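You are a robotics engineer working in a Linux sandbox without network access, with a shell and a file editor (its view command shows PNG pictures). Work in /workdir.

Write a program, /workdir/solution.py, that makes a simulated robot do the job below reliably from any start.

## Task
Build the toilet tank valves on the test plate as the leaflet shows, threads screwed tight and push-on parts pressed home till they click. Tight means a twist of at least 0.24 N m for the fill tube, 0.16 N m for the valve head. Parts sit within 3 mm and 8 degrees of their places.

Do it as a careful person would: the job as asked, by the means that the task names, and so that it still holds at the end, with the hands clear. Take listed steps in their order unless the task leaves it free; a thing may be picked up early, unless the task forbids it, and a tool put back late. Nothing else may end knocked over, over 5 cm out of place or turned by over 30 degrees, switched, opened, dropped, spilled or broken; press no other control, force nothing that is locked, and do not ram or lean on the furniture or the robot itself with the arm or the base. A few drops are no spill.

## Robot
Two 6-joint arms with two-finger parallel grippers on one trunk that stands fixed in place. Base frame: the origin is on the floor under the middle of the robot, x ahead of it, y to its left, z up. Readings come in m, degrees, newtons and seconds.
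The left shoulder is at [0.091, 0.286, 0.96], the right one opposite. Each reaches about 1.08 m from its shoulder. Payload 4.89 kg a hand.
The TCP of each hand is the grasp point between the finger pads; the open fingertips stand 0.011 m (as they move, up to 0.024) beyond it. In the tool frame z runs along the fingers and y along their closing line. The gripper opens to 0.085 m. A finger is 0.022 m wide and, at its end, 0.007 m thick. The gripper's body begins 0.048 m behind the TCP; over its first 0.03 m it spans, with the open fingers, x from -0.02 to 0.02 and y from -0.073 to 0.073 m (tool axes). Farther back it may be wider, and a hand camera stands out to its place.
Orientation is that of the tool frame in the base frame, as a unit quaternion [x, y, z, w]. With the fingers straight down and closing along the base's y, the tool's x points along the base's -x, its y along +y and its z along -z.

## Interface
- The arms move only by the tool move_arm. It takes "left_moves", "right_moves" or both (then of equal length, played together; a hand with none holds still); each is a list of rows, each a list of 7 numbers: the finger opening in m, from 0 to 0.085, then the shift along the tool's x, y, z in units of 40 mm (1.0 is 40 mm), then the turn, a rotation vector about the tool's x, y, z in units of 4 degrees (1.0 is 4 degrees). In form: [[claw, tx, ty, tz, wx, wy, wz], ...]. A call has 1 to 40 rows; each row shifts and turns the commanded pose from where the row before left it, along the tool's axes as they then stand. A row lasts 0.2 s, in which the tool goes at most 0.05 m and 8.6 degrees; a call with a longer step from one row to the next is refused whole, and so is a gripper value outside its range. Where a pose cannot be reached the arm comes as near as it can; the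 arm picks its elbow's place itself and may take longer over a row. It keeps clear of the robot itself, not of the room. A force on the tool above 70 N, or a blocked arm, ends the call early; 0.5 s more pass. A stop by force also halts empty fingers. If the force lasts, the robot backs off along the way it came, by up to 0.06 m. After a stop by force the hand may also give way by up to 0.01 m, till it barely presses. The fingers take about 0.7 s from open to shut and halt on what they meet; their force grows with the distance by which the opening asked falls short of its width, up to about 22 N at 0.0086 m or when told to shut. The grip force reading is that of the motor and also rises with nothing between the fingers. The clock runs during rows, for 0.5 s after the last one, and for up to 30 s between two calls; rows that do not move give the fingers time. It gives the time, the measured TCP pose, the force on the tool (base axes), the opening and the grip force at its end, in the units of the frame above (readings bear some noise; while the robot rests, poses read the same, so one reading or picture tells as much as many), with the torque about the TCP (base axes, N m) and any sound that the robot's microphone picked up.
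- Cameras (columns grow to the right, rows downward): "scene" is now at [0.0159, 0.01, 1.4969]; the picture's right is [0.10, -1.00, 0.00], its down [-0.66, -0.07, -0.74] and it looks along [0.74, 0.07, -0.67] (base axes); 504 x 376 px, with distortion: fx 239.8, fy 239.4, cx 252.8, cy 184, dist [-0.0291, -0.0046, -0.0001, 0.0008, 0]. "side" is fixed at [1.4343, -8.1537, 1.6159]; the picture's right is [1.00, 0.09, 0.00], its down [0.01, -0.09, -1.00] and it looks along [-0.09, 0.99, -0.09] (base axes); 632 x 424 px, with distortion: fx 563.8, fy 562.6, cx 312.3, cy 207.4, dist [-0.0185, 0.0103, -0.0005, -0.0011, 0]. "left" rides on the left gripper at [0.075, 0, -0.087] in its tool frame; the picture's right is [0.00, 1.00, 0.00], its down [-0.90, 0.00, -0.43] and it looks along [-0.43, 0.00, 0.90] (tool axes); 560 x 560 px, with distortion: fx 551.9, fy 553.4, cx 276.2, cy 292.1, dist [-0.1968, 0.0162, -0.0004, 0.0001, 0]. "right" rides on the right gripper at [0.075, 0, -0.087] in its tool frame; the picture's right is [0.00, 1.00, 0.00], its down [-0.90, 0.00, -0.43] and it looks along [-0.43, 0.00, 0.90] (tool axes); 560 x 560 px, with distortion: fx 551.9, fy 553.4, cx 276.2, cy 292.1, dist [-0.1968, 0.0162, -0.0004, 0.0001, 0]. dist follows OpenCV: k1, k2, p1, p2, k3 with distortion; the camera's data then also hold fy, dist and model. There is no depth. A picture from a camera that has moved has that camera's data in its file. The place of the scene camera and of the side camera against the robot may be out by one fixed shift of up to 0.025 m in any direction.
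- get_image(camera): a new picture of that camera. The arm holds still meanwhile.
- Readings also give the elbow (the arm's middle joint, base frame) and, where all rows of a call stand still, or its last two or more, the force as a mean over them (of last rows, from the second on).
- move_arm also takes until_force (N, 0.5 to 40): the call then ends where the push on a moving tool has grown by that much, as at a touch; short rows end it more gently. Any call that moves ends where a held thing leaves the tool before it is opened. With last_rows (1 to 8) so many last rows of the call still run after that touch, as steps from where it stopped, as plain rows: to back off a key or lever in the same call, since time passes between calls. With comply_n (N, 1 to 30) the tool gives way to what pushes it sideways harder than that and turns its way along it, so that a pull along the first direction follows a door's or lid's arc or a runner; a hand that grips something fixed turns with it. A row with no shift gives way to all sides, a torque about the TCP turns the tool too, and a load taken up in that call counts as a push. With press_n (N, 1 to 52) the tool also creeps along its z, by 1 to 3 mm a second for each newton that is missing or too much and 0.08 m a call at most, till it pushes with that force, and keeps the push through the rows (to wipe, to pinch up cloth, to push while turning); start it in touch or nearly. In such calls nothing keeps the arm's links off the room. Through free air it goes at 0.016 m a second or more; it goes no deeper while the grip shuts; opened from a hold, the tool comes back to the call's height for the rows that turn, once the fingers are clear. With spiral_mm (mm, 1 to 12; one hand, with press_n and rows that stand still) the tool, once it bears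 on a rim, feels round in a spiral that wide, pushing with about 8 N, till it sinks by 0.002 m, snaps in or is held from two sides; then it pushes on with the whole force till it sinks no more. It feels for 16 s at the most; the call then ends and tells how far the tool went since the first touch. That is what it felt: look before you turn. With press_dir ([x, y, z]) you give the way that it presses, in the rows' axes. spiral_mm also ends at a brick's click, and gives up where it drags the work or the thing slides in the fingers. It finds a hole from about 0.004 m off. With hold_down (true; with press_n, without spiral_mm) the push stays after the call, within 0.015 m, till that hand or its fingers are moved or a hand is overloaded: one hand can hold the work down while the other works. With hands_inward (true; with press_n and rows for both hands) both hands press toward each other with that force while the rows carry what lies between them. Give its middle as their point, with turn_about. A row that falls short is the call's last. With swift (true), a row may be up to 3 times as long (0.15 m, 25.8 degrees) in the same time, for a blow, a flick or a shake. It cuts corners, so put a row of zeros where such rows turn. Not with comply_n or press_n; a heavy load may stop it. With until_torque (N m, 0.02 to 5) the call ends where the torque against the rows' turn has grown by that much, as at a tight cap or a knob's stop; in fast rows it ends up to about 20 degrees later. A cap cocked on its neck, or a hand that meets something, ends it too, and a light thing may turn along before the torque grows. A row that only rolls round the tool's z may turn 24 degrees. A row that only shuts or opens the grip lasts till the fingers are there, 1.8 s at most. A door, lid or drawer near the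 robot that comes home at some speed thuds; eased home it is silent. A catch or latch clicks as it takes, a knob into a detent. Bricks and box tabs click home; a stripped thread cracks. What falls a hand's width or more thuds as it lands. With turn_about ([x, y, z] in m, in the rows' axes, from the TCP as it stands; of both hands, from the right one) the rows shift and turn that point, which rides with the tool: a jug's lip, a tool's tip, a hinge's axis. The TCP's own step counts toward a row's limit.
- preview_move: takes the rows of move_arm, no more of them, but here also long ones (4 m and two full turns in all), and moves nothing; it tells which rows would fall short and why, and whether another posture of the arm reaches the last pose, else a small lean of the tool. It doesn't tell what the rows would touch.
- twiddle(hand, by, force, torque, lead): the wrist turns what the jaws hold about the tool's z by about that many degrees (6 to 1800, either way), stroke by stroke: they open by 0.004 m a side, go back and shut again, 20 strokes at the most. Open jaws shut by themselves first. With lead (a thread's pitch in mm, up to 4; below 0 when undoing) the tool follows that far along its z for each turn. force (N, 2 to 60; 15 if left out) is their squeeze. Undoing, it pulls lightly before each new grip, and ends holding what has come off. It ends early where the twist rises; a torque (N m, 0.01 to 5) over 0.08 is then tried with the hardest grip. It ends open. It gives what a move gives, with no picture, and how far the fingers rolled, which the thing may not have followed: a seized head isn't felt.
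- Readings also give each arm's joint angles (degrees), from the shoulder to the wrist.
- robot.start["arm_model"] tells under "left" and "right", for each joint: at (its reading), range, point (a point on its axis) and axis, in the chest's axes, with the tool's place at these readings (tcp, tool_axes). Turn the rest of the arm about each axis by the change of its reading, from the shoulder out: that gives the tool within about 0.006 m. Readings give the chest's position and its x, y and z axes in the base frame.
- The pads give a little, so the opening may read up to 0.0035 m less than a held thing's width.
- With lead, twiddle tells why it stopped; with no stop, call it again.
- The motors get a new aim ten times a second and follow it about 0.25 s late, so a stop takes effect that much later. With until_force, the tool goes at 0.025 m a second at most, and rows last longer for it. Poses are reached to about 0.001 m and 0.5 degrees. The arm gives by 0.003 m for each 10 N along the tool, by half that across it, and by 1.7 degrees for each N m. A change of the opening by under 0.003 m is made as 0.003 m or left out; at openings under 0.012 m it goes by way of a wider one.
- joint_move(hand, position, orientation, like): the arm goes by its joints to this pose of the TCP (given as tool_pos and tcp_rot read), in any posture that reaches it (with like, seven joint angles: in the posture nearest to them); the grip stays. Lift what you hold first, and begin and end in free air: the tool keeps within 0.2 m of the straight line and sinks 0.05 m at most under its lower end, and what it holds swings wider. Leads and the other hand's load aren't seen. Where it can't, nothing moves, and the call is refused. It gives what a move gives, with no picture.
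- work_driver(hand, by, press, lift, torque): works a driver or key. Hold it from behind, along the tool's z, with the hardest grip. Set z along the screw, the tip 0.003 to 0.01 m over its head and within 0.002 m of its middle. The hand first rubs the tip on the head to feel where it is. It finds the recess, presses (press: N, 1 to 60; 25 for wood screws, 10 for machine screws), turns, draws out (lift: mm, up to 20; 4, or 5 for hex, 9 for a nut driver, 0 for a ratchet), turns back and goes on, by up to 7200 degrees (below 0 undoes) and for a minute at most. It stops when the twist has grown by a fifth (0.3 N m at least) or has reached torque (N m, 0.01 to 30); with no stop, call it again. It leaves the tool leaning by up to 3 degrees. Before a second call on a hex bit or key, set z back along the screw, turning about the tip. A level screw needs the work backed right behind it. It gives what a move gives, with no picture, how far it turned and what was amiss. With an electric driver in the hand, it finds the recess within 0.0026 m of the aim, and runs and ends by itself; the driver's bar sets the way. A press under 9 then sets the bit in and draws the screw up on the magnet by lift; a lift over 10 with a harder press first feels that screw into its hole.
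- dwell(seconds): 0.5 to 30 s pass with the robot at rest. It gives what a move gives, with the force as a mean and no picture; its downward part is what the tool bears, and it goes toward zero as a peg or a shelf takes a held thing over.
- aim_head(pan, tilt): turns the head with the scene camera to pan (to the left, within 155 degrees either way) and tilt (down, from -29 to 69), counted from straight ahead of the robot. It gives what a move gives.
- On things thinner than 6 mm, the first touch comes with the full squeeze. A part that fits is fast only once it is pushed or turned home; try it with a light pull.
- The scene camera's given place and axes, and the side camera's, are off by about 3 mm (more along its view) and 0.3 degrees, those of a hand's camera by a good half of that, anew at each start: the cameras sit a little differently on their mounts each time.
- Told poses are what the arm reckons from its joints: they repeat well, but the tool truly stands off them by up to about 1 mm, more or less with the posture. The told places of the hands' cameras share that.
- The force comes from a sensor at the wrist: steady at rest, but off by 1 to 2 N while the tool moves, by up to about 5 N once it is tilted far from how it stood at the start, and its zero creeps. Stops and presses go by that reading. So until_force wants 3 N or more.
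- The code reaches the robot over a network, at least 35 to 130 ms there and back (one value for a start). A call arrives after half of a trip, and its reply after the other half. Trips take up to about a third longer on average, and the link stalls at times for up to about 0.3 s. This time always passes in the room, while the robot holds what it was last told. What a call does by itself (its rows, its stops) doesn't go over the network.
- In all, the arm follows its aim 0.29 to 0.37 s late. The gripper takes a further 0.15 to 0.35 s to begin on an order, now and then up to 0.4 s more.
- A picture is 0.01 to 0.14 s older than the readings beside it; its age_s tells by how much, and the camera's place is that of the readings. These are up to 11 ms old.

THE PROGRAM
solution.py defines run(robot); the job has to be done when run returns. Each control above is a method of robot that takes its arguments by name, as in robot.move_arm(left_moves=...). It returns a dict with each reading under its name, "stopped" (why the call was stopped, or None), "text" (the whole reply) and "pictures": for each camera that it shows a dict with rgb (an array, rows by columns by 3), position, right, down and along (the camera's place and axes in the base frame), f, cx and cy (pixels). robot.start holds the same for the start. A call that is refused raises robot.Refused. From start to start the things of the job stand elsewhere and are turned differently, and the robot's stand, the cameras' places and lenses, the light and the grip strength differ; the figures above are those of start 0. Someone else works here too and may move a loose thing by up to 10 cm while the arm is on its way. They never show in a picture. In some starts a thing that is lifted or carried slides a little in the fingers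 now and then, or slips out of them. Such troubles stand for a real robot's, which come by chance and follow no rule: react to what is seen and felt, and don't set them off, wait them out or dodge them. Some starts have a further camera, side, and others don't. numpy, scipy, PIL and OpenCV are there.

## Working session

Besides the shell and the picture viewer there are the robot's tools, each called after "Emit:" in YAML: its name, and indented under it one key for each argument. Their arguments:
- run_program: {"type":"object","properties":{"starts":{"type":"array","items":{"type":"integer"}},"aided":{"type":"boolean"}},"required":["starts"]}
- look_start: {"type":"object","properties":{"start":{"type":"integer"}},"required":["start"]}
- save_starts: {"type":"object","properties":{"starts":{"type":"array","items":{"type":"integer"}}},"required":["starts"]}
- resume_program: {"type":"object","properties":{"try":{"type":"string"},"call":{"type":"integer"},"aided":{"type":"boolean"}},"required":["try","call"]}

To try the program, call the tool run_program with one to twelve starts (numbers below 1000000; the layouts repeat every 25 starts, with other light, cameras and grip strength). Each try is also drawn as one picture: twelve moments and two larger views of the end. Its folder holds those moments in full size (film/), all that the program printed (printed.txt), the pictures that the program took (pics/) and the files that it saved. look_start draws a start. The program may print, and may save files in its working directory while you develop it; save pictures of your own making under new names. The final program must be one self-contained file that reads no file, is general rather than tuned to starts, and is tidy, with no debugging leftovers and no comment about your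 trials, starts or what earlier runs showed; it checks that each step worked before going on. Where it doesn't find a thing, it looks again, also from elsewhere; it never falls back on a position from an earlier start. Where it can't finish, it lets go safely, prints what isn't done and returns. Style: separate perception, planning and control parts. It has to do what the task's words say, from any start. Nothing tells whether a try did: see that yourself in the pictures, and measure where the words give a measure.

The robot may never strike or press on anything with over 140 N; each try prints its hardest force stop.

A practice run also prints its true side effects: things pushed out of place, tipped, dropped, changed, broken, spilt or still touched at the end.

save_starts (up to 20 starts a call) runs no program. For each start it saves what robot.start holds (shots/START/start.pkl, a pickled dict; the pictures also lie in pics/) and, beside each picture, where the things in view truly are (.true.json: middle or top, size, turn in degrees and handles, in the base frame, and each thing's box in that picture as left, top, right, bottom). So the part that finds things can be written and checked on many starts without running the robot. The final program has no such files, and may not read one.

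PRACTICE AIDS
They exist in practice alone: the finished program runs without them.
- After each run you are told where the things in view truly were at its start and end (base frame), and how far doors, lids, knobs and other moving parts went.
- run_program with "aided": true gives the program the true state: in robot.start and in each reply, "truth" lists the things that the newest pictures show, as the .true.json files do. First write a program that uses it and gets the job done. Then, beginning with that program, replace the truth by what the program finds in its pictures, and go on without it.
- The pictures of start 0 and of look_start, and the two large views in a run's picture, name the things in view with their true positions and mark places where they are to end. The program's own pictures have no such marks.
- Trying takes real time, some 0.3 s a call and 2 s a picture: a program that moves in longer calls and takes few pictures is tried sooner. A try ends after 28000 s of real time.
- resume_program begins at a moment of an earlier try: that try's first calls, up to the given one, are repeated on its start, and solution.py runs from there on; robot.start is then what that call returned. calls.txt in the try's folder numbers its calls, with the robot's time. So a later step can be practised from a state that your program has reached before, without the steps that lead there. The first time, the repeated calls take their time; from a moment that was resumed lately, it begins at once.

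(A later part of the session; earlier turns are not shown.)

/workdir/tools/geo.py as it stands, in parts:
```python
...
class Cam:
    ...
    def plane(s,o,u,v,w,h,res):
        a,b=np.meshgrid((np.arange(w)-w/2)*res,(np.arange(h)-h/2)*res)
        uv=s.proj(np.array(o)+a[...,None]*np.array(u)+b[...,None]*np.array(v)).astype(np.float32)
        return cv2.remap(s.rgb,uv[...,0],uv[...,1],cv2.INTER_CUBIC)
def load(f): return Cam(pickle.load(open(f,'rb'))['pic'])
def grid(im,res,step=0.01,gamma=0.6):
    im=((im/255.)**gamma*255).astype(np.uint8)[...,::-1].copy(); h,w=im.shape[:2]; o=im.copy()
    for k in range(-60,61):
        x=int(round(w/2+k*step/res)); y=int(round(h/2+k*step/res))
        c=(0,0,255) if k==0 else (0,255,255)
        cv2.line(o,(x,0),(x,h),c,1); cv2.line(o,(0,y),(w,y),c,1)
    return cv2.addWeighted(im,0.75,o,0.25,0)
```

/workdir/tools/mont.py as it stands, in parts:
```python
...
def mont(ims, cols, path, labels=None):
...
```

View /workdir/tmp/m.png

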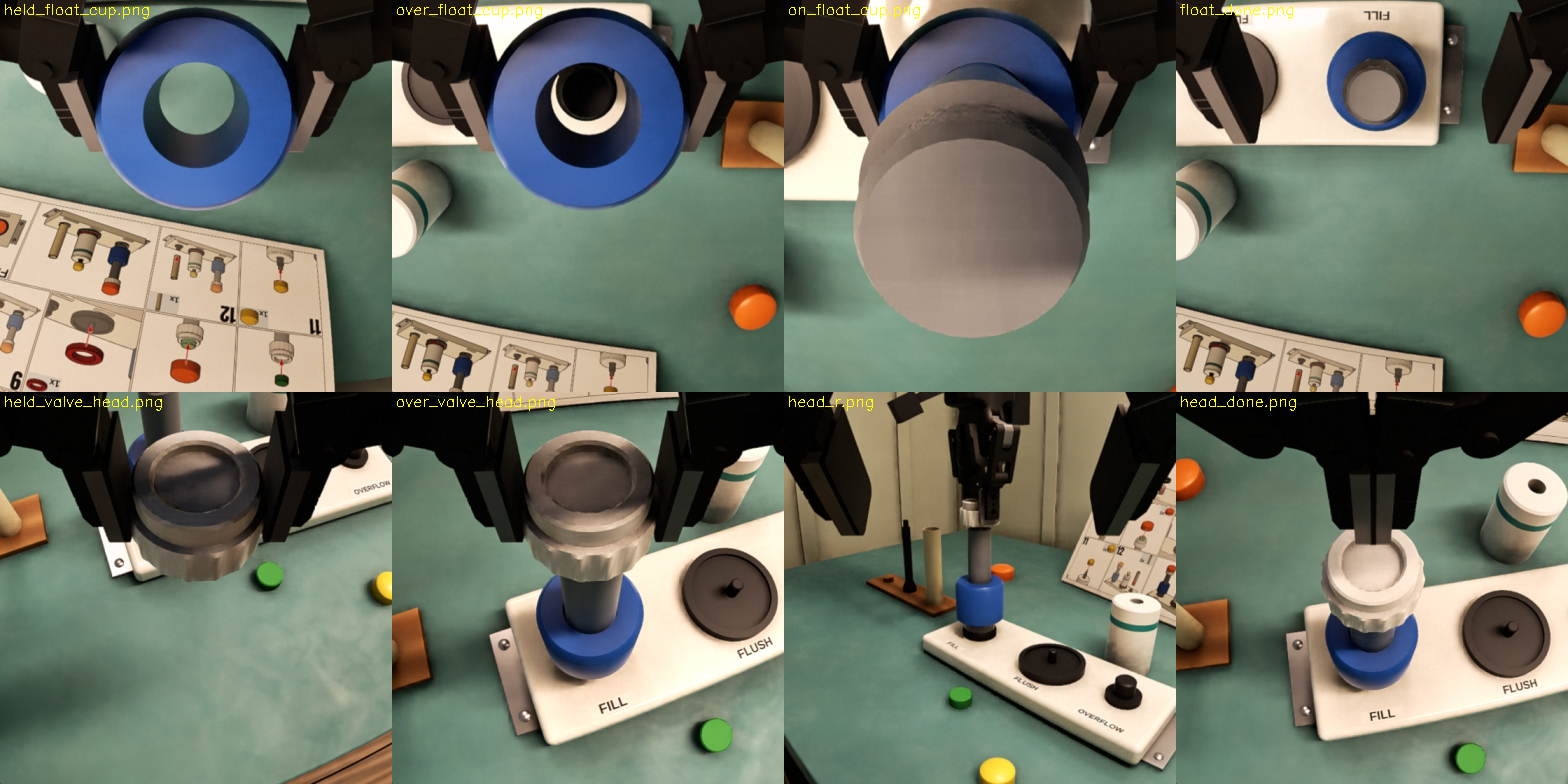

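```bash
cd /workdir; python3 - <<'E'
import sys; sys.path.insert(0,'tools')
from geo import *; from mont import mont
ims=[]
for s,c,z in [(0,'left',0.74),(0,'left',0.0),(13,'scene',0.74),(13,'scene',0.0)]:
    st=pickle.load(open(f'shots/{s}/start.pkl','rb')); C=Cam(st['pictures'][c])
    ims.append(grid(C.plane([0.8,0.0,z],[0,-1,0],[-1,0,0],800,560,0.0025),0.0025,0.1,0.5))
mont(ims,2,'tmp/m.png')
E
```

```text
(no output)
```

View /workdir/tmp/m.png

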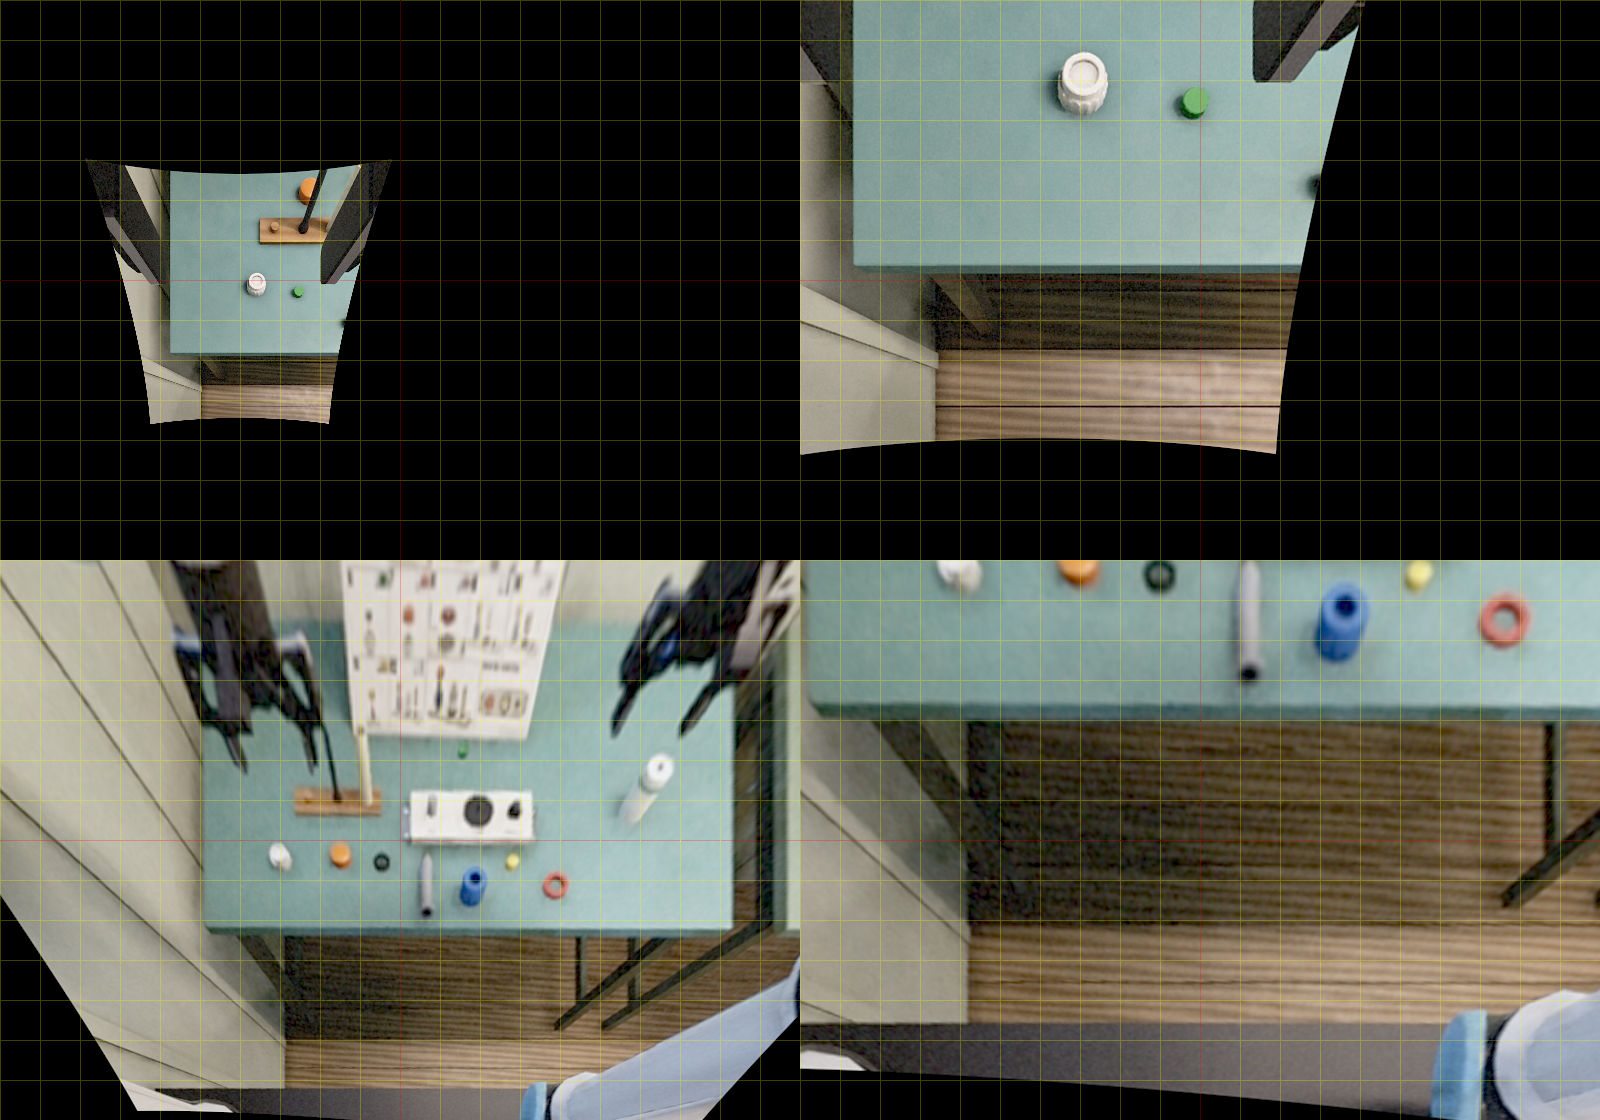

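```bash
cd /workdir; mkdir -p src; cat > src/00_head.py <<'E'
"""Builds the toilet tank valves on the test plate, in the order of the leaflet.

The file has five parts: the things (sizes of the parts and fixtures), perception
(finding them in the hand cameras' pictures), planning (grasps and paths), control
(moves and skills of a hand) and the job itself.
Lengths are in m, angles in degrees, places in the robot's base frame.
"""
from dataclasses import dataclass, field, replace

import cv2
import numpy as np
from scipy.spatial.transform import Rotation

UP = np.array([0.0, 0.0, 1.0])
SIDES = ("left", "right")


class Trouble(Exception):
    """A step did not go as planned; the message says how."""


def unit(v):
    return v / np.maximum(np.linalg.norm(v, axis=-1, keepdims=True), 1e-12)


def level(heading):
    """Horizontal unit vector(s) of a heading."""
    a = np.radians(heading)
    return np.stack([np.cos(a), np.sin(a), np.zeros_like(a)], -1)


def heading_of(v):
    return np.degrees(np.arctan2(v[..., 1], v[..., 0]))


def rotation(vector):
    return Rotation.from_rotvec(vector).as_matrix()


def turn_between(a, b):
    """The smallest rotation that takes direction a to direction b."""
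    normal = np.cross(a, b)
    return rotation(unit(normal) * np.arctan2(np.linalg.norm(normal), a @ b))


def angle_between(a, b):
    return float(np.degrees(np.arctan2(np.linalg.norm(np.cross(a, b)), a @ b)))


@dataclass
class Pose:
    """Where a round part is: the middle of its underside, and its axis."""
    base: np.ndarray
    axis: np.ndarray = field(default_factory=UP.copy)

    @property
    def upright(self):
        return self.axis[2] > 0.9

    def at(self, height):
        return self.base + height * self.axis

    def raised(self, by):
        return Pose(self.base + by * UP, self.axis)


@dataclass
class Frame:
    """A place with axes (the columns of a rotation matrix): a tool pose or a fixture."""
    origin: np.ndarray
    axes: np.ndarray

    def outer(self, points):
        return self.origin + np.asarray(points) @ self.axes.T

    def inner(self, points):
        return (np.asarray(points) - self.origin) @ self.axes

    def carry(self, pose):
        return Pose(self.outer(pose.base), self.axes @ pose.axis)

    def relate(self, pose):
        return Pose(self.inner(pose.base), pose.axis @ self.axes)

    def shifted(self, by):
        return Frame(self.origin + by, self.axes)


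def fixture(origin, heading):
    return Frame(np.array(origin, float), rotation(np.radians(heading) * UP))


E
cat > src/10_things.py <<'E'
# ======================================================================================
# The things
# ======================================================================================

@dataclass(frozen=True)
class Part:
    """A round part, and how it is fitted. Heights of the fit count from the plate's top."""
    name: str
    shape: tuple            # sections from the underside up: (radius, from height, to height)
    width: float            # diameter where the fingers take it
    band: tuple             # heights between which they take it
    station: str
    entry: float            # height of its underside where it first meets its seat
    home: float             # height of its underside when it is fitted
    sunk: float = 0.0       # how much of it is then out of the fingers' reach
    soft: bool = False
    push: float = 0.0       # most force (N) to make it click; 0 if it is just laid in
    twist: float = 0.0      # torque (N m) to screw it tight with; 0 if it has no thread

    @property
    def height(self):
        return self.shape[-1][2]

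    @property
    def radius(self):
        return max(section[0] for section in self.shape)


GASKET = Part("shank gasket", ((0.0205, 0, 0.010),), 0.041, (0, 0.010), "fill", 0.030, 0.0, soft=True)
FILL_TUBE = Part("fill tube", ((0.018, 0, 0.012), (0.014, 0.012, 0.123), (0.0105, 0.123, 0.135)),
                 0.028, (0.075, 0.100), "fill", 0.030, 0.010, twist=0.32)
FLOAT = Part("float cup", ((0.028, 0, 0.048),), 0.056, (0.030, 0.036), "fill", 0.145, 0.022)
HEAD = Part("valve head", ((0.022, 0, 0.016), (0.019, 0.016, 0.026)), 0.044, (0.001, 0.016), "fill",
            0.145, 0.133, twist=0.21)
VALVE_SEAL = Part("valve seal", ((0.012, 0, 0.012),), 0.024, (0, 0.012), "fill", 0.159, 0.155,
                  sunk=0.004, soft=True)
CAP = Part("valve cap", ((0.023, 0, 0.023),), 0.046, (0.001, 0.018), "fill", 0.167, 0.150, push=30)
FLUSH_SEAL = Part("flush seal", ((0.029, 0, 0.010),), 0.058, (0, 0.010), "flush", 0.020, 0.006,
                  sunk=0.004, soft=True)
POST = Part("guide post", ((0.0115, 0, 0.015), (0.007, 0.015, 0.113), (0.005, 0.113, 0.125)),
            0.014, (0.075, 0.095), "flush", 0.020, 0.006, push=30)
CANISTER = Part("flush canister", ((0.0275, 0, 0.085),), 0.055, (0.060, 0.070), "flush", 0.131, 0.016)
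KNOB = Part("stop knob", ((0.014, 0, 0.018),), 0.028, (0.001, 0.014), "flush", 0.131, 0.119, push=30)
OVERFLOW = Part("overflow tube", ((0.0135, 0, 0.120),), 0.027, (0.085, 0.105), "overflow", 0.022, 0.007,
                push=30)
LEAFLET_ORDER = (GASKET, FILL_TUBE, FLOAT, HEAD, VALVE_SEAL, CAP, FLUSH_SEAL, POST, CANISTER, KNOB,
                 OVERFLOW)

# The plate's frame lies in the middle of its top; x points away from its labels, y towards "fill".
PLATE_HALF = (0.053, 0.143)
PLATE_HEIGHT = 0.026
FLANGE_HALF = (0.038, 0.162)
STATION_Y = {"fill": 0.095, "flush": -0.015, "overflow": -0.100}
STATION_SHAPE = {"fill": ((0.0105, 0, 0.030),),
                 "flush": ((0.036, 0, 0.010), (0.005, 0.010, 0.020)),
                 "overflow": ((0.0175, 0, 0.007), (0.0105, 0.007, 0.022))}
# The bench that the plate is screwed to, in the plate's frame, and how far an arm may go beside it.
BENCH_X = (-0.25, 0.52)
BENCH_Y = (-0.65, 0.65)
WALL_Y = 0.715
# The rack's frame lies under the guide post, on the bench; its pegs stand along y.
RACK_HALF = (0.030, 0.105)
RACK_HEIGHT = 0.008
PEG_Y = (-0.070, 0.0, 0.070)
PEG_SHAPE = ((0.011, RACK_HEIGHT, RACK_HEIGHT + 0.010),)
# The leaflet's frame lies in the middle of its lower edge; it leans back along x.
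LEAFLET_SIZE = (0.370, 0.290)
LEAFLET_LEAN = 23.0


@dataclass
class World:
    """What is known of the bench."""
    plate: Frame
    rack: Frame = None
    leaflet: Frame = None
    poses: dict = field(default_factory=dict)       # part -> Pose, for all that are not in a hand
    fitted: list = field(default_factory=list)

    @property
    def bench_z(self):
        return self.plate.origin[2] - PLATE_HEIGHT

    def station(self, name, height=0.0):
        return Pose(self.plate.outer([0, STATION_Y[name], height]))

    def place_of(self, part):
        return self.station(part.station, part.home)


E
cat > src/30_planning.py <<'E'
# ======================================================================================
# Planning
# ======================================================================================

PAD_HALF = 0.011            # half the width of a finger
CAMERA_AT = np.array([0.075, 0.0, -0.087])
CAMERA_PITCH = 25.5         # the hand camera looks this much towards the fingers
WIDEST = 0.085
ROW_SHIFT, ROW_TURN = 0.036, 7.5
TIGHT_GAP = 0.0035          # least room around the hand at a grasp
TRAVEL_GAP = 0.022          # room to keep while it travels


def fingertip(opening):
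    """How far the fingertips stand beyond the TCP; they swing on an arc as they open."""
    return np.sqrt(0.057 ** 2 - (opening / 2 - 0.0055) ** 2) - 0.0326


def tool_axes(heading, tilt):
    """Fingers down, closing across the heading, tilted towards it; the camera trails behind."""
    heading, tilt = np.broadcast_arrays(np.asarray(heading, float), np.radians(tilt))
    z = level(heading) * np.sin(tilt)[..., None] - UP * np.cos(tilt)[..., None]
    y = level(heading + 90)
    return np.stack([np.cross(y, z), y, z], -1)


class Kinematics:
    """One arm in closed form, elbow up. The left arm is worked out as a mirrored right one."""
    LEAST_BEND = 11.0
    WRIST_RANGE = 171.0

    def __init__(self, start, side):
        model = start["arm_model"][side]
        joints, axes = np.array(model["point"]), np.array(model["axis"])
        self.mirror = np.diag([1.0, -1.0 if side == "left" else 1.0, 1.0])
        self.base = self.mirror @ (joints[0] + start["chest position"])

        def apart(a, b, axis):
            return float(np.linalg.norm(np.cross(b - a, axis)))

        self.upper = apart(joints[1], joints[3], axes[1])
        self.fore = apart(joints[3], joints[4], axes[1])
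        self.offset = abs((joints[5] - joints[0]) @ axes[1])
        self.wrist = abs((joints[6] - joints[5]) @ axes[5])
        self.hand = abs((model["tcp"] - joints[5]) @ axes[6])
        self.span = np.sqrt(self.upper ** 2 + self.fore ** 2
                            + 2 * self.upper * self.fore * np.cos(np.radians(self.LEAST_BEND)))

    @property
    def shoulder(self):
        return self.mirror @ self.base

    def _wrist(self, origin, axes):
        axes = self.mirror @ axes @ self.mirror
        centre = origin @ self.mirror - self.base - self.hand * axes[..., 2]
        distance = np.maximum(np.hypot(centre[..., 0], centre[..., 1]), self.offset)
        swing = heading_of(centre) - np.degrees(np.arcsin(self.offset / distance))
        link = unit(np.cross(axes[..., 2], level(swing + 90)))
        root = centre - self.wrist * link
        return axes, swing, link, (root * level(swing)).sum(-1), root[..., 2]

    def joints(self, origin, axes):
        """Swing, shoulder, elbow, wrist pitch, wrist yaw and roll for tool poses, and which are usable."""
        axes, swing, link, out, up = self._wrist(origin, axes)
        cosine = (out ** 2 + up ** 2 - self.upper ** 2 - self.fore ** 2) / (2 * self.upper * self.fore)
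        elbow = np.arccos(np.clip(cosine, -1, 1))
        shoulder = np.arctan2(out, up) - np.arctan2(self.fore * np.sin(elbow),
                                                    self.upper + self.fore * np.cos(elbow))
        pitch = np.arctan2(-link[..., 2], (link * level(swing)).sum(-1))
        yaw = np.arccos(np.clip(-(axes[..., 2] * level(swing + 90)).sum(-1), -1, 1))
        roll = np.arctan2((axes[..., 1] * link).sum(-1), -(axes[..., 0] * link).sum(-1))
        q = np.concatenate([swing[..., None], np.degrees(np.stack([shoulder, elbow, pitch, yaw, roll], -1))], -1)
        usable = ((q[..., 2] > self.LEAST_BEND - 0.5) & (q[..., 2] < 140) & (abs(q[..., 3]) < 88)
                  & (abs(q[..., 4] - 90) < 62) & (abs(q[..., 5]) < self.WRIST_RANGE))
        return q, usable

    def _chain(self, q):
        out, across = level(q[..., 0]), level(q[..., 0] + 90)
        shoulder, elbow, pitch = (np.radians(q[..., i, None]) for i in (1, 2, 3))
        bend = self.base + self.upper * (out * np.sin(shoulder) + UP * np.cos(shoulder))
        end = bend + self.fore * (out * np.sin(shoulder + elbow) + UP * np.cos(shoulder + elbow))
        return bend, end, across, out * np.cos(pitch) - UP * np.sin(pitch)

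    def tool(self, q):
        """The tool's origins and axes for joint angles."""
        _, end, across, link = self._chain(q)
        yaw, roll = np.radians(q[..., 4, None]), np.radians(q[..., 5, None])
        z = np.cross(across, link) * np.sin(yaw) - across * np.cos(yaw)
        x = np.cross(link, z) * np.sin(roll) - link * np.cos(roll)
        origin = end + self.offset * across + self.wrist * link + self.hand * z
        return origin @ self.mirror, self.mirror @ np.stack([x, np.cross(z, x), z], -1) @ self.mirror

    def spheres(self, q):
        """Centres and radii of spheres that cover the forearm and the wrist."""
        bend, end, across, link = self._chain(q)
        centres = [bend + (end - bend) * share for share in np.linspace(0, 1, 9)]
        centres += [end + across * by for by in (-0.02, 0.045, 0.09)]
        centres += [end + across * self.offset + link * by for by in (-0.02, 0.02, 0.06)]
        return np.stack(centres, -2) @ self.mirror, np.array([0.064] + [0.046] * (len(centres) - 1))

    def within_reach(self, tool):
        """The tool pose, drawn in towards the shoulder as far as it has to be."""
        for _ in range(3):
            _, swing, _, out, up = self._wrist(tool.origin, tool.axes)
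            excess = out - np.sqrt(max((self.span - 0.001) ** 2 - up ** 2, 0.01))
            if excess <= 0:
                break
            tool = tool.shifted(-excess * level(swing) @ self.mirror)
        return tool


def hand_spheres(opening):
    """Rows of x, y, z, radius (tool frame) for the finger ends, and for the rest of the hand."""
    inner, end = opening / 2, fingertip(opening)
    knee = -0.072 - 0.014 * (opening / WIDEST) ** 2
    fingers, body = [], [(0.080, 0, -0.0955, 0.021), (0.055, 0, -0.110, 0.009)]
    for y in (-1, 1):
        fingers += [(x, y * (inner + 0.0035), end - 0.004, 0.004) for x in (-0.0075, 0, 0.0075)]
        for x in (-1, 1):
            fingers += [(x * 0.005, y * (inner + 0.0068), end - back, 0.0068) for back in (0.012, 0.023, 0.034)]
            body += [(x * 0.005, y * (inner + out), end - 0.046, 0.0095) for out in (0.010, 0.023)]
            body += [(x * 0.011, y * (inner + 0.021) / 2, (end - 0.121) / 2, 0.007),
                     (x * 0.010, y * 0.010, -0.058, 0.011), (-0.043, y * 0.008, -0.0985 + x * 0.009, 0.015)]
        body += [(0, y * ((1 - share) * (inner + 0.025) + share * 0.063),
                  (1 - share) * (end - 0.048) + share * knee, 0.009) for share in (0.33, 0.67, 1)]
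        body.append((0, y * 0.022, -0.080, 0.021))
    body += [(*(0.028 * level(heading)[:2]), -0.107, 0.011) for heading in np.arange(0.0, 360, 40)]
    body += [(0, 0, -back, 0.041) for back in (0.135, 0.16, 0.185, 0.21, 0.24, 0.27)]
    return np.array(fingers), np.array(body)


def part_spheres(part, pose):
    """Rows of x, y, z, radius that outline a part."""
    ring = level(np.arange(0.0, 360, 45)) @ turn_between(UP, pose.axis).T
    points = [pose.at(height) + radius * ring for radius, low, high in part.shape
              for height in np.linspace(low, high, 2 + int((high - low) / 0.025))]
    return np.pad(np.concatenate(points), ((0, 0), (0, 1)), constant_values=0.002)


def prism(centre, top, radius=0.0, half=(0.0, 0.0), along=(1.0, 0.0)):
    """An obstacle that stands on the floor: a rectangle, widened by a radius, up to a height."""
    return (centre[0], centre[1], along[0], along[1], half[0], half[1], radius, top)


def shape_prisms(shape, pose):
    if abs(pose.axis[2]) > 0.9:
        return [prism(pose.at(high), max(pose.at(low)[2], pose.at(high)[2]), radius) for radius, low, high in shape]
    return [prism(pose.at((low + high) / 2), max(pose.at(low)[2], pose.at(high)[2]) + radius,
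                  half=((high - low) / 2, radius), along=unit(pose.axis[:2])) for radius, low, high in shape]


def obstacles(world):
    """All that a hand may hit, as lists of prisms by name."""
    def box(frame, at, half):
        centre = frame.outer(at)
        return prism(centre, centre[2], half=half, along=frame.axes[:2, 0])

    found = {"bench": [box(world.plate, [np.mean(BENCH_X), 0, -PLATE_HEIGHT], (np.ptp(BENCH_X) / 2, 1.5))],
             "wall": [box(world.plate, [0, WALL_Y + 0.5, 1.0], (2.0, 0.5))],
             "plate": [box(world.plate, [0, 0, 0], PLATE_HALF),
                       box(world.plate, [0, 0, 0.005 - PLATE_HEIGHT], FLANGE_HALF)]}
    for name, shape in STATION_SHAPE.items():
        found[name] = shape_prisms(shape, world.station(name))
    if world.rack is not None:
        found["rack"] = [box(world.rack, [0, 0, RACK_HEIGHT], RACK_HALF)]
        for y in PEG_Y:
            found["rack"] += shape_prisms(PEG_SHAPE, Pose(world.rack.outer([0, y, 0])))
    if world.leaflet is not None:
        slope = LEAFLET_SIZE[1] * np.array([np.sin(np.radians(LEAFLET_LEAN)), 0, np.cos(np.radians(LEAFLET_LEAN))])
        found["leaflet"] = [box(world.leaflet, [share * slope[0] + 0.1, 0, (share + 0.2) * slope[2]],
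                                (0.1, LEAFLET_SIZE[0] / 2)) for share in np.arange(0, 0.9, 0.2)]
    for part, pose in world.poses.items():
        found[part.name] = shape_prisms(part.shape, pose)
    return found


def prism_table(named, without=()):
    return np.array([row for name, rows in named.items() if name not in without for row in rows])


def gaps(centres, radii, table):
    """The least distance between each set of spheres (last but one axis) and the prisms."""
    least = np.full(centres.shape[:-1], np.inf)
    for x, y, cos, sin, half_x, half_y, radius, top in table:
        dx, dy = centres[..., 0] - x, centres[..., 1] - y
        beside = np.hypot(np.maximum(abs(dx * cos + dy * sin) - half_x, 0),
                          np.maximum(abs(dy * cos - dx * sin) - half_y, 0)) - radius
        least = np.minimum(least, np.hypot(np.maximum(beside, 0), np.maximum(centres[..., 2] - top, 0)))
    return (least - radii).min(-1)


@dataclass(frozen=True)
class Grasp:
    """The point of a part's axis at this height lies at x across the pads, depth from their end."""
    tilt: float
    height: float
    across: float
    depth: float
    cost: float

    def hold(self, part):
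        """The part's pose in the tool's frame."""
        axis = UP @ tool_axes(0, self.tilt)
        return Pose(np.array([self.across, 0, fingertip(part.width) - self.depth]) - self.height * axis, axis)


def grasps(part, sunk=0.0, lying=False):
    """Ways to take a part by its sides whose lowest `sunk` must stay free."""
    if part.band[0] > 0.02:
        tilts = np.arange(-110, 111, 10) if lying else (0, 5, -5, *range(10, 61, 10), *range(-10, -61, -10), 45, -45)
        return [Grasp(tilt, height, 0.0, 0.006 if lying else 0.012, abs(tilt) / 60 + (height == part.band[0]) * 0.1)
                for tilt in tilts for height in part.band]
    found = []
    for tilt in (0, 4, -4, 8, -8, 13, -13, 20, -20, 27, -27, -35, -42, -50):
        across = 0.006 * np.clip(tilt / 20, -1, 1)
        height = max(sunk + 0.0015 + (PAD_HALF - abs(across)) * np.sin(np.radians(abs(tilt))), part.band[0])
        if part.band[1] - height > 0.0034:
            found.append(Grasp(tilt, height, across, 0.0, abs(tilt) / 30))
    return found


def open_width(part):
    return min(part.width + 0.016, WIDEST)


def tool_for(hold, pose, near):
    """The tool pose that puts a held part at a pose, with its axes as close to `near` as can be."""
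    axes = turn_between(near @ hold.axis, pose.axis) @ near
    return Frame(pose.base - axes @ hold.base, axes)


@dataclass
class Transfer:
    """One carry: which hand takes the part how, where it goes, and the tool's axes at both ends."""
    side: str
    grasp: Grasp
    take_axes: np.ndarray
    put_axes: np.ndarray
    goal: Pose
    final: bool
    cost: float


class Planner:
    """Chooses grasps, viewpoints and paths that the arms reach and that touch nothing."""
    HEADINGS = np.arange(0.0, 360, 6)

    def __init__(self, start):
        self.arms = {side: Kinematics(start, side) for side in SIDES}
        self.world = None

    def room(self, side, origins, axes, opening, beside=(), load=None):
        """Joint angles of tool poses and the room around the arm; negative where it can't go.

        The finger ends may come close to the obstacles named in `beside`.
        """
        arm = self.arms[side]
        q, usable = arm.joints(origins, axes)
        room = np.where(usable, 1.0, -1.0)
        if self.world is not None and usable.any():
            named = obstacles(self.world)
            fingers, body = hand_spheres(opening)
            if load is not None:
                fingers = np.concatenate([fingers, load])

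            def placed(spheres):
                return origins[usable][:, None] + spheres[:, :3] @ axes[usable].swapaxes(-1, -2)

            room[usable] = np.minimum.reduce([gaps(placed(fingers), fingers[:, 3], prism_table(named, beside)),
                                              gaps(placed(body), body[:, 3], prism_table(named)),
                                              gaps(*arm.spheres(q[usable]), prism_table(named))])
        return q, room

    def supports(self, part):
        """What the fingers come close to when they fit a part."""
        return ("plate", part.station, part.name,
                *(other.name for other in self.world.fitted if other.station == part.station))

    def handlings(self, side, part, pose, holds, rise, beside):
        """For each hold, the least cost of having the part at a pose and `rise` above, and the tool's axes."""
        arm = self.arms[side]
        spin = turn_between(UP, pose.axis) @ rotation(np.radians(self.HEADINGS)[:, None] * UP)
        axes = np.array([spin @ turn_between(tool_axes(0, 0) @ hold.axis, UP) @ tool_axes(0, 0) for hold in holds])
        origins = pose.base - np.einsum("ghij,gj->ghi", axes, np.array([hold.base for hold in holds]))
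        opening = open_width(part)
        q, room = self.room(side, origins, axes, opening, ("bench", *beside))
        q_high, usable = arm.joints(origins + rise * UP, axes)
        corners = np.array([(x, y * (opening / 2 + 0.007), fingertip(part.width))
                            for x in (-PAD_HALF, PAD_HALF) for y in (-1, 1)])
        usable &= origins[..., 2] + (axes[..., 2, :] @ corners.T).min(-1) > self.world.bench_z + 0.001
        cost = (3 * np.clip(1 - room / 0.016, 0, 1) ** 2 + 0.8 * np.clip(1 - q_high[..., 2] / 28, 0, 1)
                + 0.15 * abs(q[..., 5]) / 180 + np.clip((abs(q[..., 5]) - 155) / 30, 0, 1))
        if not pose.upright:
            cost += 6 * abs(axes[..., 2, 1])
        cost[~usable | (room < TIGHT_GAP)] = np.inf
        best = cost.argmin(1)
        return cost.min(1), axes[np.arange(len(holds)), best]

    def takes(self, side, part, pose, holds):
        return self.handlings(side, part, pose, holds, 0.025, (part.name,))

    def fits(self, side, part, holds):
        return self.handlings(side, part, self.world.place_of(part), holds, part.entry - part.home + 0.008,
                              self.supports(part))

    def _cheapest(self, options, takes, puts, goal, final):
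        best = None
        for side in SIDES:
            cost = takes[side][0] + puts[side][0] + [grasp.cost for grasp in options]
            i = int(cost.argmin())
            if best is None or cost[i] < best.cost:
                best = Transfer(side, options[i], takes[side][1][i], puts[side][1][i], goal, final, cost[i])
        return best

    def transfer(self, part):
        """The next carry of a part: to its place if one grasp does that well, else to a handier spot."""
        pose = self.world.poses[part]
        options = grasps(part, part.sunk, not pose.upright)
        holds = [grasp.hold(part) for grasp in options]
        fits = {side: self.fits(side, part, holds) for side in SIDES}

        def direct(start):
            takes = {side: self.takes(side, part, start, holds) for side in SIDES}
            return self._cheapest(options, takes, fits, self.world.place_of(part), True)

        best = direct(pose)
        if best.cost > 2.5:
            loose = grasps(part, 0.0, not pose.upright)
            loose_holds = [grasp.hold(part) for grasp in loose]
            takes = {side: self.takes(side, part, pose, loose_holds) for side in SIDES}
            for spot in self.free_spots(part, pose):
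                puts = {side: self.takes(side, part, spot, loose_holds) for side in SIDES}
                relay = self._cheapest(loose, takes, puts, spot, False)
                relay.cost = 0.5 * relay.cost + 1.5 + direct(spot).cost
                if relay.cost < best.cost:
                    best = relay
        if not np.isfinite(best.cost):
            raise Trouble("no hand has room to take it")
        return best

    def free_spots(self, part, pose, count=8):
        """Roomy places on the bench, in easy reach, where a part can be put down as it stands or lies."""
        world = self.world
        x, y = np.meshgrid(np.arange(BENCH_X[0] + 0.07, 0.0, 0.02), np.arange(-0.40, 0.50, 0.02))
        spots = world.plate.outer(np.stack([x.ravel(), y.ravel(), np.full(x.size, -PLATE_HEIGHT)], -1))
        table = prism_table(obstacles(world), ("bench", part.name))
        far = np.sort([np.linalg.norm((spots - arm.shoulder)[:, :2], axis=1) for arm in self.arms.values()], 0)
        awkward = np.maximum(far[0] - 0.8, 0) + 0.3 * np.maximum(far[1] - 0.85, 0)
        if pose.upright:
            choices = [Pose(spot) for spot in spots]
        else:
            droop = np.radians(2) if part is FILL_TUBE else 0.0
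            lines = [level(heading) * np.cos(droop) - UP * np.sin(droop) for heading in np.arange(0.0, 360, 45)]
            choices = [Pose(spot + UP * part.radius - level(heading_of(line)) * part.height / 2, line)
                       for line in lines for spot in spots]
            awkward = np.tile(awkward, len(lines))
        points = np.array([[choice.at(height) for height in np.linspace(0, part.height, 5)] for choice in choices])
        points[..., 2] = world.bench_z
        room = np.minimum(gaps(points, part.radius, table), world.plate.inner(points)[..., 0].min(1) - BENCH_X[0])
        score = np.where(room > 0.02, np.minimum(room, 0.06) - 0.3 * awkward, -np.inf)
        taken = []
        for i in np.argsort(-score)[:np.isfinite(score).sum()]:
            if all(np.linalg.norm(choices[i].base - other.base) > 0.07 for other in taken):
                taken.append(choices[i])
            if len(taken) == (count if pose.upright else 2 * count):
                break
        return taken

    def _climb(self, side, tool, height):
        steps = int(np.ceil(max(height - tool.origin[2], 0) / 0.02))
        return [tool] + [self.arms[side].within_reach(tool.shifted(UP * (height - tool.origin[2]) * i / steps))
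                         for i in range(1, steps + 1)]

    def _swing(self, side, start, goal):
        arm = self.arms[side]
        first, last = (arm.joints(tool.origin, tool.axes)[0] for tool in (start, goal))
        count = 2
        while True:
            origins, axes = arm.tool(np.linspace(first, last, count))
            turns = Rotation.from_matrix(axes[:-1].swapaxes(1, 2) @ axes[1:]).magnitude()
            excess = max(np.linalg.norm(np.diff(origins, axis=0), axis=1).max() / ROW_SHIFT,
                         np.degrees(turns.max()) / ROW_TURN)
            if excess <= 1:
                return [start] + [Frame(*pose) for pose in zip(origins[1:-1], axes[1:-1])] + [goal]
            count = max(count + 1, int(count * excess * 0.8))

    def path(self, side, start, goal, opening, load=None):
        """Tool poses from start to goal: up, across by the joints, and down, as low as there is room."""
        def room(tools):
            origins, axes = np.array([tool.origin for tool in tools]), np.array([tool.axes for tool in tools])
            return self.room(side, origins, axes, opening, load=load)[1]

        ends = room([start, goal])
        best, best_shortfall = None, np.inf
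        low = min(start.origin[2], goal.origin[2])
        for height in (low, *np.arange(low + 0.04, 1.30, 0.04)):
            up, down = self._climb(side, start, height), self._climb(side, goal, height)
            across = self._swing(side, up[-1], down[-1])
            shortfall = max(TRAVEL_GAP - room(across[1:] if ends[0] < -0.5 else across).min(),
                            *(5 * (min(TIGHT_GAP, end - 0.001) - room(leg).min()) for leg, end in zip((up, down), ends)))
            if shortfall < best_shortfall:
                best, best_shortfall = up[1:] + across[1:] + down[-2::-1], shortfall
            if shortfall <= 0:
                break
        if best_shortfall > TRAVEL_GAP - TIGHT_GAP:
            raise Trouble("no free way for the %s hand" % side)
        return best

    def resting(self, side):
        """Where a hand waits, high and out of the other's way."""
        arm = self.arms[side]
        swing = 2.0 if side == "left" else -15.0
        return Frame(*arm.tool(np.array([swing, -14.0, 102.0, 0.0, 90.0, 0.0])))

    def screwing(self, part, pose):
        """The hand and the most upright tool pose that reach a part on its thread from above."""
        grip = pose.at(part.band[1] - 0.005 if part.band[0] > 0.02 else part.band[0] + 0.002)
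        for lean in np.arange(0.0, 12.1, 0.5):
            for side in sorted(SIDES, key=lambda side: np.linalg.norm(grip - self.arms[side].shoulder)):
                arm = self.arms[side]
                axes = tool_axes(heading_of(grip - arm.shoulder), lean)
                tool = Frame(grip - axes[:, 2] * fingertip(part.width), axes)
                if arm.joints(tool.origin + 0.003 * UP, axes)[1]:
                    return side, tool
        raise Trouble("no hand reaches it from above")


E
cat > src/40_control.py <<'E'
# ======================================================================================
# Control
# ======================================================================================

class Hand:
    """One hand: keeps its commanded pose and turns tool poses into rows."""

    def __init__(self, robot, side, planner):
        self.robot, self.side, self.planner = robot, side, planner
        self.reading = robot.start
        self.tool = self.measured
        self.opening = WIDEST
        self.part = self.hold = None        # what it holds, and that part's pose in the tool's frame

    @property
    def measured(self):
        return Frame(np.array(self.reading[self.side + "_tool_pos"], float),
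                     Rotation.from_quat(self.reading[self.side + "_tcp_rot"]).as_matrix())

    @property
    def width(self):
        return self.reading[self.side + "_width"]

    @property
    def force(self):
        return np.array(self.reading[self.side + "_ft_force"], float)

    @property
    def clicked(self):
        return "click" in self.reading["text"]

    def _take(self, reply, aim=None):
        """Notes a reply. The aim stays the commanded pose unless the robot has set another."""
        self.reading = reply
        self.tool = self.measured
        if aim is not None and not reply["stopped"] and np.linalg.norm(aim.origin - self.tool.origin) < 0.002:
            self.tool = aim
        return reply["stopped"]

    def follow(self, tools, wait=0, **options):
        """Goes through tool poses, a row each, then waits some rows. Tells why it was stopped, if it was."""
        tools = list(tools) + [tools[-1] if tools else self.tool] * wait
        while tools:
            rows, before = [], self.tool
            for tool in tools[:40]:
                turn = Rotation.from_matrix(before.axes.T @ tool.axes).as_rotvec(degrees=True)
                rows.append([float(v) for v in (self.opening, *before.inner(tool.origin) / 0.04, *turn / 4)])
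                before = tool
            reply = self.robot.move_arm(**{self.side + "_moves": rows}, **options)
            stopped = self._take(reply, None if "press_n" in options else before)
            if stopped:
                return stopped
            tools = tools[40:]
        return None

    def line(self, goal, step=0.02, **options):
        start = self.tool
        turn = Rotation.from_matrix(start.axes.T @ goal.axes).as_rotvec()
        rows = int(np.ceil(max(np.linalg.norm(goal.origin - start.origin) / step,
                               np.degrees(np.linalg.norm(turn)) / 5, 1)))
        return self.follow([Frame(start.origin + share * (goal.origin - start.origin),
                                  start.axes @ rotation(share * turn))
                            for share in np.arange(1, rows + 1) / rows], **options)

    def travel(self, goal):
        """Goes to a tool pose by a free way."""
        load = None if self.part is None else part_spheres(self.part, self.hold)
        opening = max(self.width, self.opening)
        stopped = self.follow(self.planner.path(self.side, self.tool, goal, opening, load), wait=1)
        if stopped:
            raise Trouble("the %s hand was stopped: %s" % (self.side, stopped))

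    def rise(self, by):
        goal = self.planner.arms[self.side].within_reach(self.tool.shifted(by * UP))
        return self.line(goal, 0.012)

    def grip(self, opening):
        self.opening = opening
        self.follow([], wait=1)

    def press(self, force, rows=6, **options):
        """Pushes straight down with a force."""
        direction = [float(v) for v in -UP @ self.tool.axes]
        return self.follow([], wait=rows, press_n=force, press_dir=direction, **options)

    def twiddle(self, by, torque, lead):
        stopped = self._take(self.robot.twiddle(hand=self.side, by=by, force=20, torque=torque, lead=lead))
        self.opening = min(self.width, WIDEST)
        return stopped

    def picture(self):
        return self.robot.get_image(camera=self.side)["pictures"][self.side]


E
cat > tools/dev.py <<'E'
import pickle as _pk, time as _time
class Spy:
    """logs calls, keeps the truth"""
    def __init__(s,robot,quiet=False):
        s._r=robot; s.start=robot.start; s.Refused=robot.Refused; s.truth={}; s.last=robot.start; s.n=0; s.quiet=quiet; s.tag=''
        s._tr(robot.start)
    def _tr(s,r):
        s.now={t['name']:t for t in r.get('truth',[])}; s.truth.update(s.now)
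    def __getattr__(s,name):
        def call(**kw):
            s.n+=1
            r=getattr(s._r,name)(**kw)
            if name=='get_image':
                s._tr(r)
                p=dict(r['pictures'][kw['camera']]); rgb=p.pop('rgb')
                cv2.imwrite('v%03d.png'%s.n,rgb[...,::-1])
                _pk.dump({'pic':p,'side':kw['camera'],'read':{k:v for k,v in s.last.items() if k not in('pictures','truth','text')},'truth':s.now,'tag':s.tag},open('v%03d.pkl'%s.n,'wb'))
                return r
            if 'time' not in r: return r
            s.last=r
            side=kw.get('hand') or ('left' if 'left_moves' in kw else 'right')
            extra=[l for l in r['text'].split('\n') if not l.startswith(('time','left_','right_','chest','head pan','left joints','right joints','stopped')) and l!=r['stopped']]
            opts={k:v for k,v in kw.items() if not k.endswith('_moves') and k not in('hand','press_dir')}
            if not s.quiet or opts or r['stopped'] or extra:
                print('  #%d %.0fs'%(s.n,r['time']),side[0],len(kw.get(side+'_moves',[])),opts or '',r[side+'_tool_pos'],'F',r[side+'_ft_force'],'Tz',r[side+'_torque'][2],'w',r[side+'_width'],r[side+'_gripper_force'],(r['stopped'] or '')[:120],extra or '')
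            return r
        return call
def true_pose(t,part):
    c=np.array(t['centre'],float); tl=np.radians(t['tilt']); ax=level(float(t['yaw']))*np.sin(tl)+UP*np.cos(tl)
    if t['tilt']<1: c[2]=t['foot_top_z'][0]+part.height/2
    return Pose(c-ax*part.height/2,ax)
def true_world(T):
    p=np.array(T['guide post']['centre']); o=np.array(T['overflow tube']['centre'])
    hd=T['guide post']['yaw']+90; rack=fixture([p[0],p[1],0.74],hd)
    w=World(fixture(rack.outer([-0.05,-0.32,0.026]),hd),rack)
    w.leaflet=fixture(w.plate.outer([0.24,-0.1,-0.026]),hd)
    for part in LEAFLET_ORDER: w.poses[part]=true_pose(T[part.name],part)
    return w
E
cat > tools/plantest.py <<'E'
import sys,glob,json,pickle,time
src=''.join(open(f).read() for f in ['src/00_head.py','src/10_things.py','src/30_planning.py','tools/dev.py'])
exec(src)
for s in map(int,sys.argv[1:]):
    T={}
    for f in glob.glob(f'shots/{s}/pics/*.true.json'):
        for t in json.load(open(f))['things']: T[t['name']]=t
    st=pickle.load(open(f'shots/{s}/start.pkl','rb'))
    P=Planner(st); w=P.world=true_world(T); w.leaflet=None; out=[]; t0=time.time()
    for part in LEAFLET_ORDER:
        txt=part.name.split()[-1][:4]+':'
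        try:
            for k in range(3):
                tr=P.transfer(part); txt+='%s%d(%.1f)'%(tr.side[0].upper(),tr.grasp.tilt,tr.cost)+('' if tr.final else '>')
                h=tr.grasp.hold(part); a=tool_for(h,w.poses[part],tr.take_axes); b=tool_for(h,tr.goal,tr.put_axes)
                P.path(tr.side,P.resting(tr.side),a,open_width(part)) if 0 else None
                del w.poses[part]
                rise=part.entry-part.home+0.008 if tr.final else 0.02
                P.path(tr.side,a.shifted(0.025*UP),b.shifted(rise*UP),part.width,part_spheres(part,h))
                w.poses[part]=tr.goal
                if tr.final: break
            if part.twist:
                sd,tool=P.screwing(part,w.poses[part].raised(0.006)); txt+='[%s%.1f]'%(sd[0],angle_between(tool.axes[:,2],-UP))
        except Trouble as e: txt+=' !!'+str(e)
        w.poses[part]=w.place_of(part); w.fitted.append(part); out.append(txt)
    print(s,' '.join(out),'%.0fs'%(time.time()-t0))
E
python3 tools/plantest.py $(seq 0 24)
```

```text
0 gask:L4(0.1) tube:L30(0.7)[l0.0] cup:L45(0.8) head:L8(0.3)[l1.5] seal:L8(0.3) cap:L20(0.7) seal:R0(0.0) post:L20(0.5) cani:R5(0.3) knob:R0(0.0) tube:L30(0.5) 3s
1 gask:L0(0.0) tube:L60(1.2)[l0.0] cup:L45(0.8) head:L0(0.0)[l0.0] seal:L0(0.0) cap:L8(0.3) seal:R0(0.0) post:L0(0.3) cani:R0(0.2) knob:R0(0.0) tube:L10(0.3) 4s
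2 gask:R0(0.0) tube:L70(1.4)[r0.0] cup:R45(0.8) head:R0(0.0)[r0.0] seal:R0(0.0) cap:R0(0.0) seal:R0(0.0) post:L20(0.5) cani:R10(0.5) knob:R4(0.1) tube:R20(0.4) 4s
3 gask:L0(0.0) tube:L70(1.4)[l0.0] cup:L-45(0.8) head:L0(0.0)[l0.0] seal:L-8(0.3) cap:L0(0.0) seal:L0(0.0) post:L0(0.2) cani:L0(0.2) knob:L0(0.0) tube:L0(0.0) 4s
4 gask:L0(0.1) tube:L100(4.2)>L30(0.7)[l0.0] cup:L45(0.8) head:L8(0.3)[l1.5] seal:L8(0.3) cap:L13(0.7) seal:R0(0.0) post:L20(0.5) cani:R5(0.3) knob:R0(0.0) tube:L30(0.5) 8s
5 gask:L0(0.1) tube:L30(0.9)[l0.0] cup:L45(0.8) head:L13(0.7)[l1.5] seal:L8(0.3) cap:L8(0.3) seal:R0(0.0) post:L20(0.5) cani:R5(0.3) knob:R13(0.6) tube:L30(0.5) 4s
6 gask:L0(0.0) tube:L60(1.4)[l0.0] cup:L45(0.8) head:L0(0.0)[l0.0] seal:L0(0.0) cap:L27(1.1) seal:R0(0.0) post:L10(0.4) cani:R5(0.3) knob:R0(0.0) tube:L20(0.3) 3s
7 gask:L0(0.1) tube:L100(3.7)>R30(0.7)[l0.0] cup:L45(0.8) head:L0(0.0)[l0.0] seal:L13(0.5) cap:L0(0.0) seal:R0(0.0) post:L10(0.4) cani:R10(0.4) knob:R0(0.0) tube:L20(0.3) 7s
8 gask:L0(0.0) tube: !!no hand has room to take it cup:R45(0.8) head:L0(0.0)[l0.0] seal:L0(0.0) cap:L0(0.0) seal:R0(0.0) post:L0(0.3) cani:R20(0.5) knob:R0(0.0) tube:L10(0.3) 9s
9 gask:R0(0.0) tube:R60(1.3)[r0.0] cup:L45(0.8) head:R0(0.0)[r0.0] seal:R0(0.0) cap:L8(0.4) seal:R0(0.0) post:L20(0.5) cani:R0(0.2) knob:R0(0.0) tube:R20(0.3) 4s
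10 gask:L0(0.1) tube:L70(1.5)[l0.0] cup:L45(0.8) head:L8(0.3)[l1.5] seal:L8(0.3) cap:L8(0.3) seal:R0(0.0) post:L20(0.5) cani:R5(0.3) knob:R8(0.3) tube:L30(0.5) 4s
11 gask:R0(0.1) tube:R-20(0.5)[r0.0] cup:L45(0.8) head:L13(0.4)[r1.5] seal:R8(0.3) cap:L13(0.4) seal:R0(0.0) post:L30(0.6) cani:R0(0.2) knob:R0(0.0) tube:R40(0.7) 4s
12 gask:L13(0.4) tube:L30(0.9)[l0.0] cup:R45(0.8) head:L0(0.0)[l0.0] seal:L0(0.1) cap:L0(0.0) seal:R0(0.0) post:L0(0.3) cani:R0(0.2) knob:R0(0.0) tube:L10(0.3) 4s
13 gask:R0(0.0) tube:R60(1.0)[r0.0] cup:L45(0.8) head:L8(0.3)[r0.0] seal:R20(0.7) cap:R0(0.0) seal:R0(0.0) post:L20(0.5) cani:R0(0.2) knob:R0(0.0) tube:R20(0.3) 4s
14 gask:L0(0.0) tube:L30(0.8)[l0.0] cup:R45(0.8) head:L0(0.0)[l0.0] seal:L0(0.0) cap:L0(0.0) seal:R0(0.0) post:L10(0.4) cani:R0(0.2) knob:R0(0.0) tube:L20(0.3) 3s
15 gask:R13(0.6) tube:R-50(1.1)[l0.0] cup:L45(0.8) head:L0(0.0)[l0.0] seal:L8(0.4) cap:L0(0.0) seal:R0(0.0) post:L10(0.4) cani:R0(0.2) knob:R0(0.0) tube:L20(0.3) 3s
16 gask:L0(0.0) tube:L40(1.1)[r0.0] cup:R45(0.8) head:L4(0.1)[r0.0] seal:R0(0.0) cap:L4(0.1) seal:R0(0.0) post:L20(0.5) cani:R0(0.2) knob:R0(0.0) tube:R20(0.4) 4s
17 gask:R0(0.0) tube:L80(3.1)>R30(0.8)[l0.0] cup:L45(0.8) head:L0(0.0)[l0.0] seal:L0(0.0) cap:L0(0.0) seal:R0(0.0) post:L10(0.4) cani:R0(0.2) knob:R0(0.0) tube:L20(0.3) 9s
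18 gask:R0(0.0) tube:R70(1.9)[r0.0] cup:L45(1.2) head:L8(0.3)[r0.0] seal:R0(0.0) cap:R0(0.0) seal:R0(0.0) post:L20(0.5) cani:R0(0.3) knob:R0(0.0) tube:R20(0.3) 4s
19 gask:R0(0.0) tube:L100(3.5)>R40(0.8)[r0.0] cup:R45(0.8) head:L4(0.1)[r0.0] seal:R8(0.4) cap:R0(0.0) seal:R0(0.0) post:L20(0.5) cani:R20(0.5) knob:R0(0.0) tube:R20(0.4) 10s
20 gask:R0(0.0) tube:L-110(3.6)>R30(0.7)[r0.0] cup:R45(0.8) head:R0(0.0)[r0.0] seal:R0(0.0) cap:L4(0.1) seal:R0(0.0) post:L20(0.5) cani:R0(0.2) knob:R0(0.0) tube:R20(0.4) 8s
21 gask:L0(0.1) tube:L90(4.2)>L40(0.8)[l0.0] cup:L45(0.8) head:L8(0.3)[l1.5] seal:L8(0.3) cap:L8(0.3) seal:R0(0.0) post:L20(0.5) cani:R20(0.5) knob:R0(0.0) tube:L30(0.5) 7s
22 gask:L0(0.0) tube:L30(1.1)[l0.0] cup:L45(0.8) head:L0(0.0)[l0.0] seal:L0(0.0) cap:L0(0.0) seal:R0(0.0) post:L10(0.4) cani:R0(0.2) knob:R0(0.1) tube:L20(0.3) 3s
23 gask:R13(0.5) tube:L50(1.1)[r0.0] cup:L45(0.8) head:R0(0.0)[r0.0] seal:R4(0.1) cap:R0(0.0) seal:R0(0.0) post:L20(0.5) cani:R0(0.2) knob:R0(0.0) tube:R20(0.3) 4s
24 gask:R27(1.3) tube:L110(4.1)>L60(1.1)[r0.0] cup:L45(0.8) head:R0(0.0)[r0.0] seal:R0(0.0) cap:R0(0.0) seal:R0(0.0) post:L20(0.5) cani:R0(0.2) knob:R0(0.0) tube:R20(0.3) 6s
```

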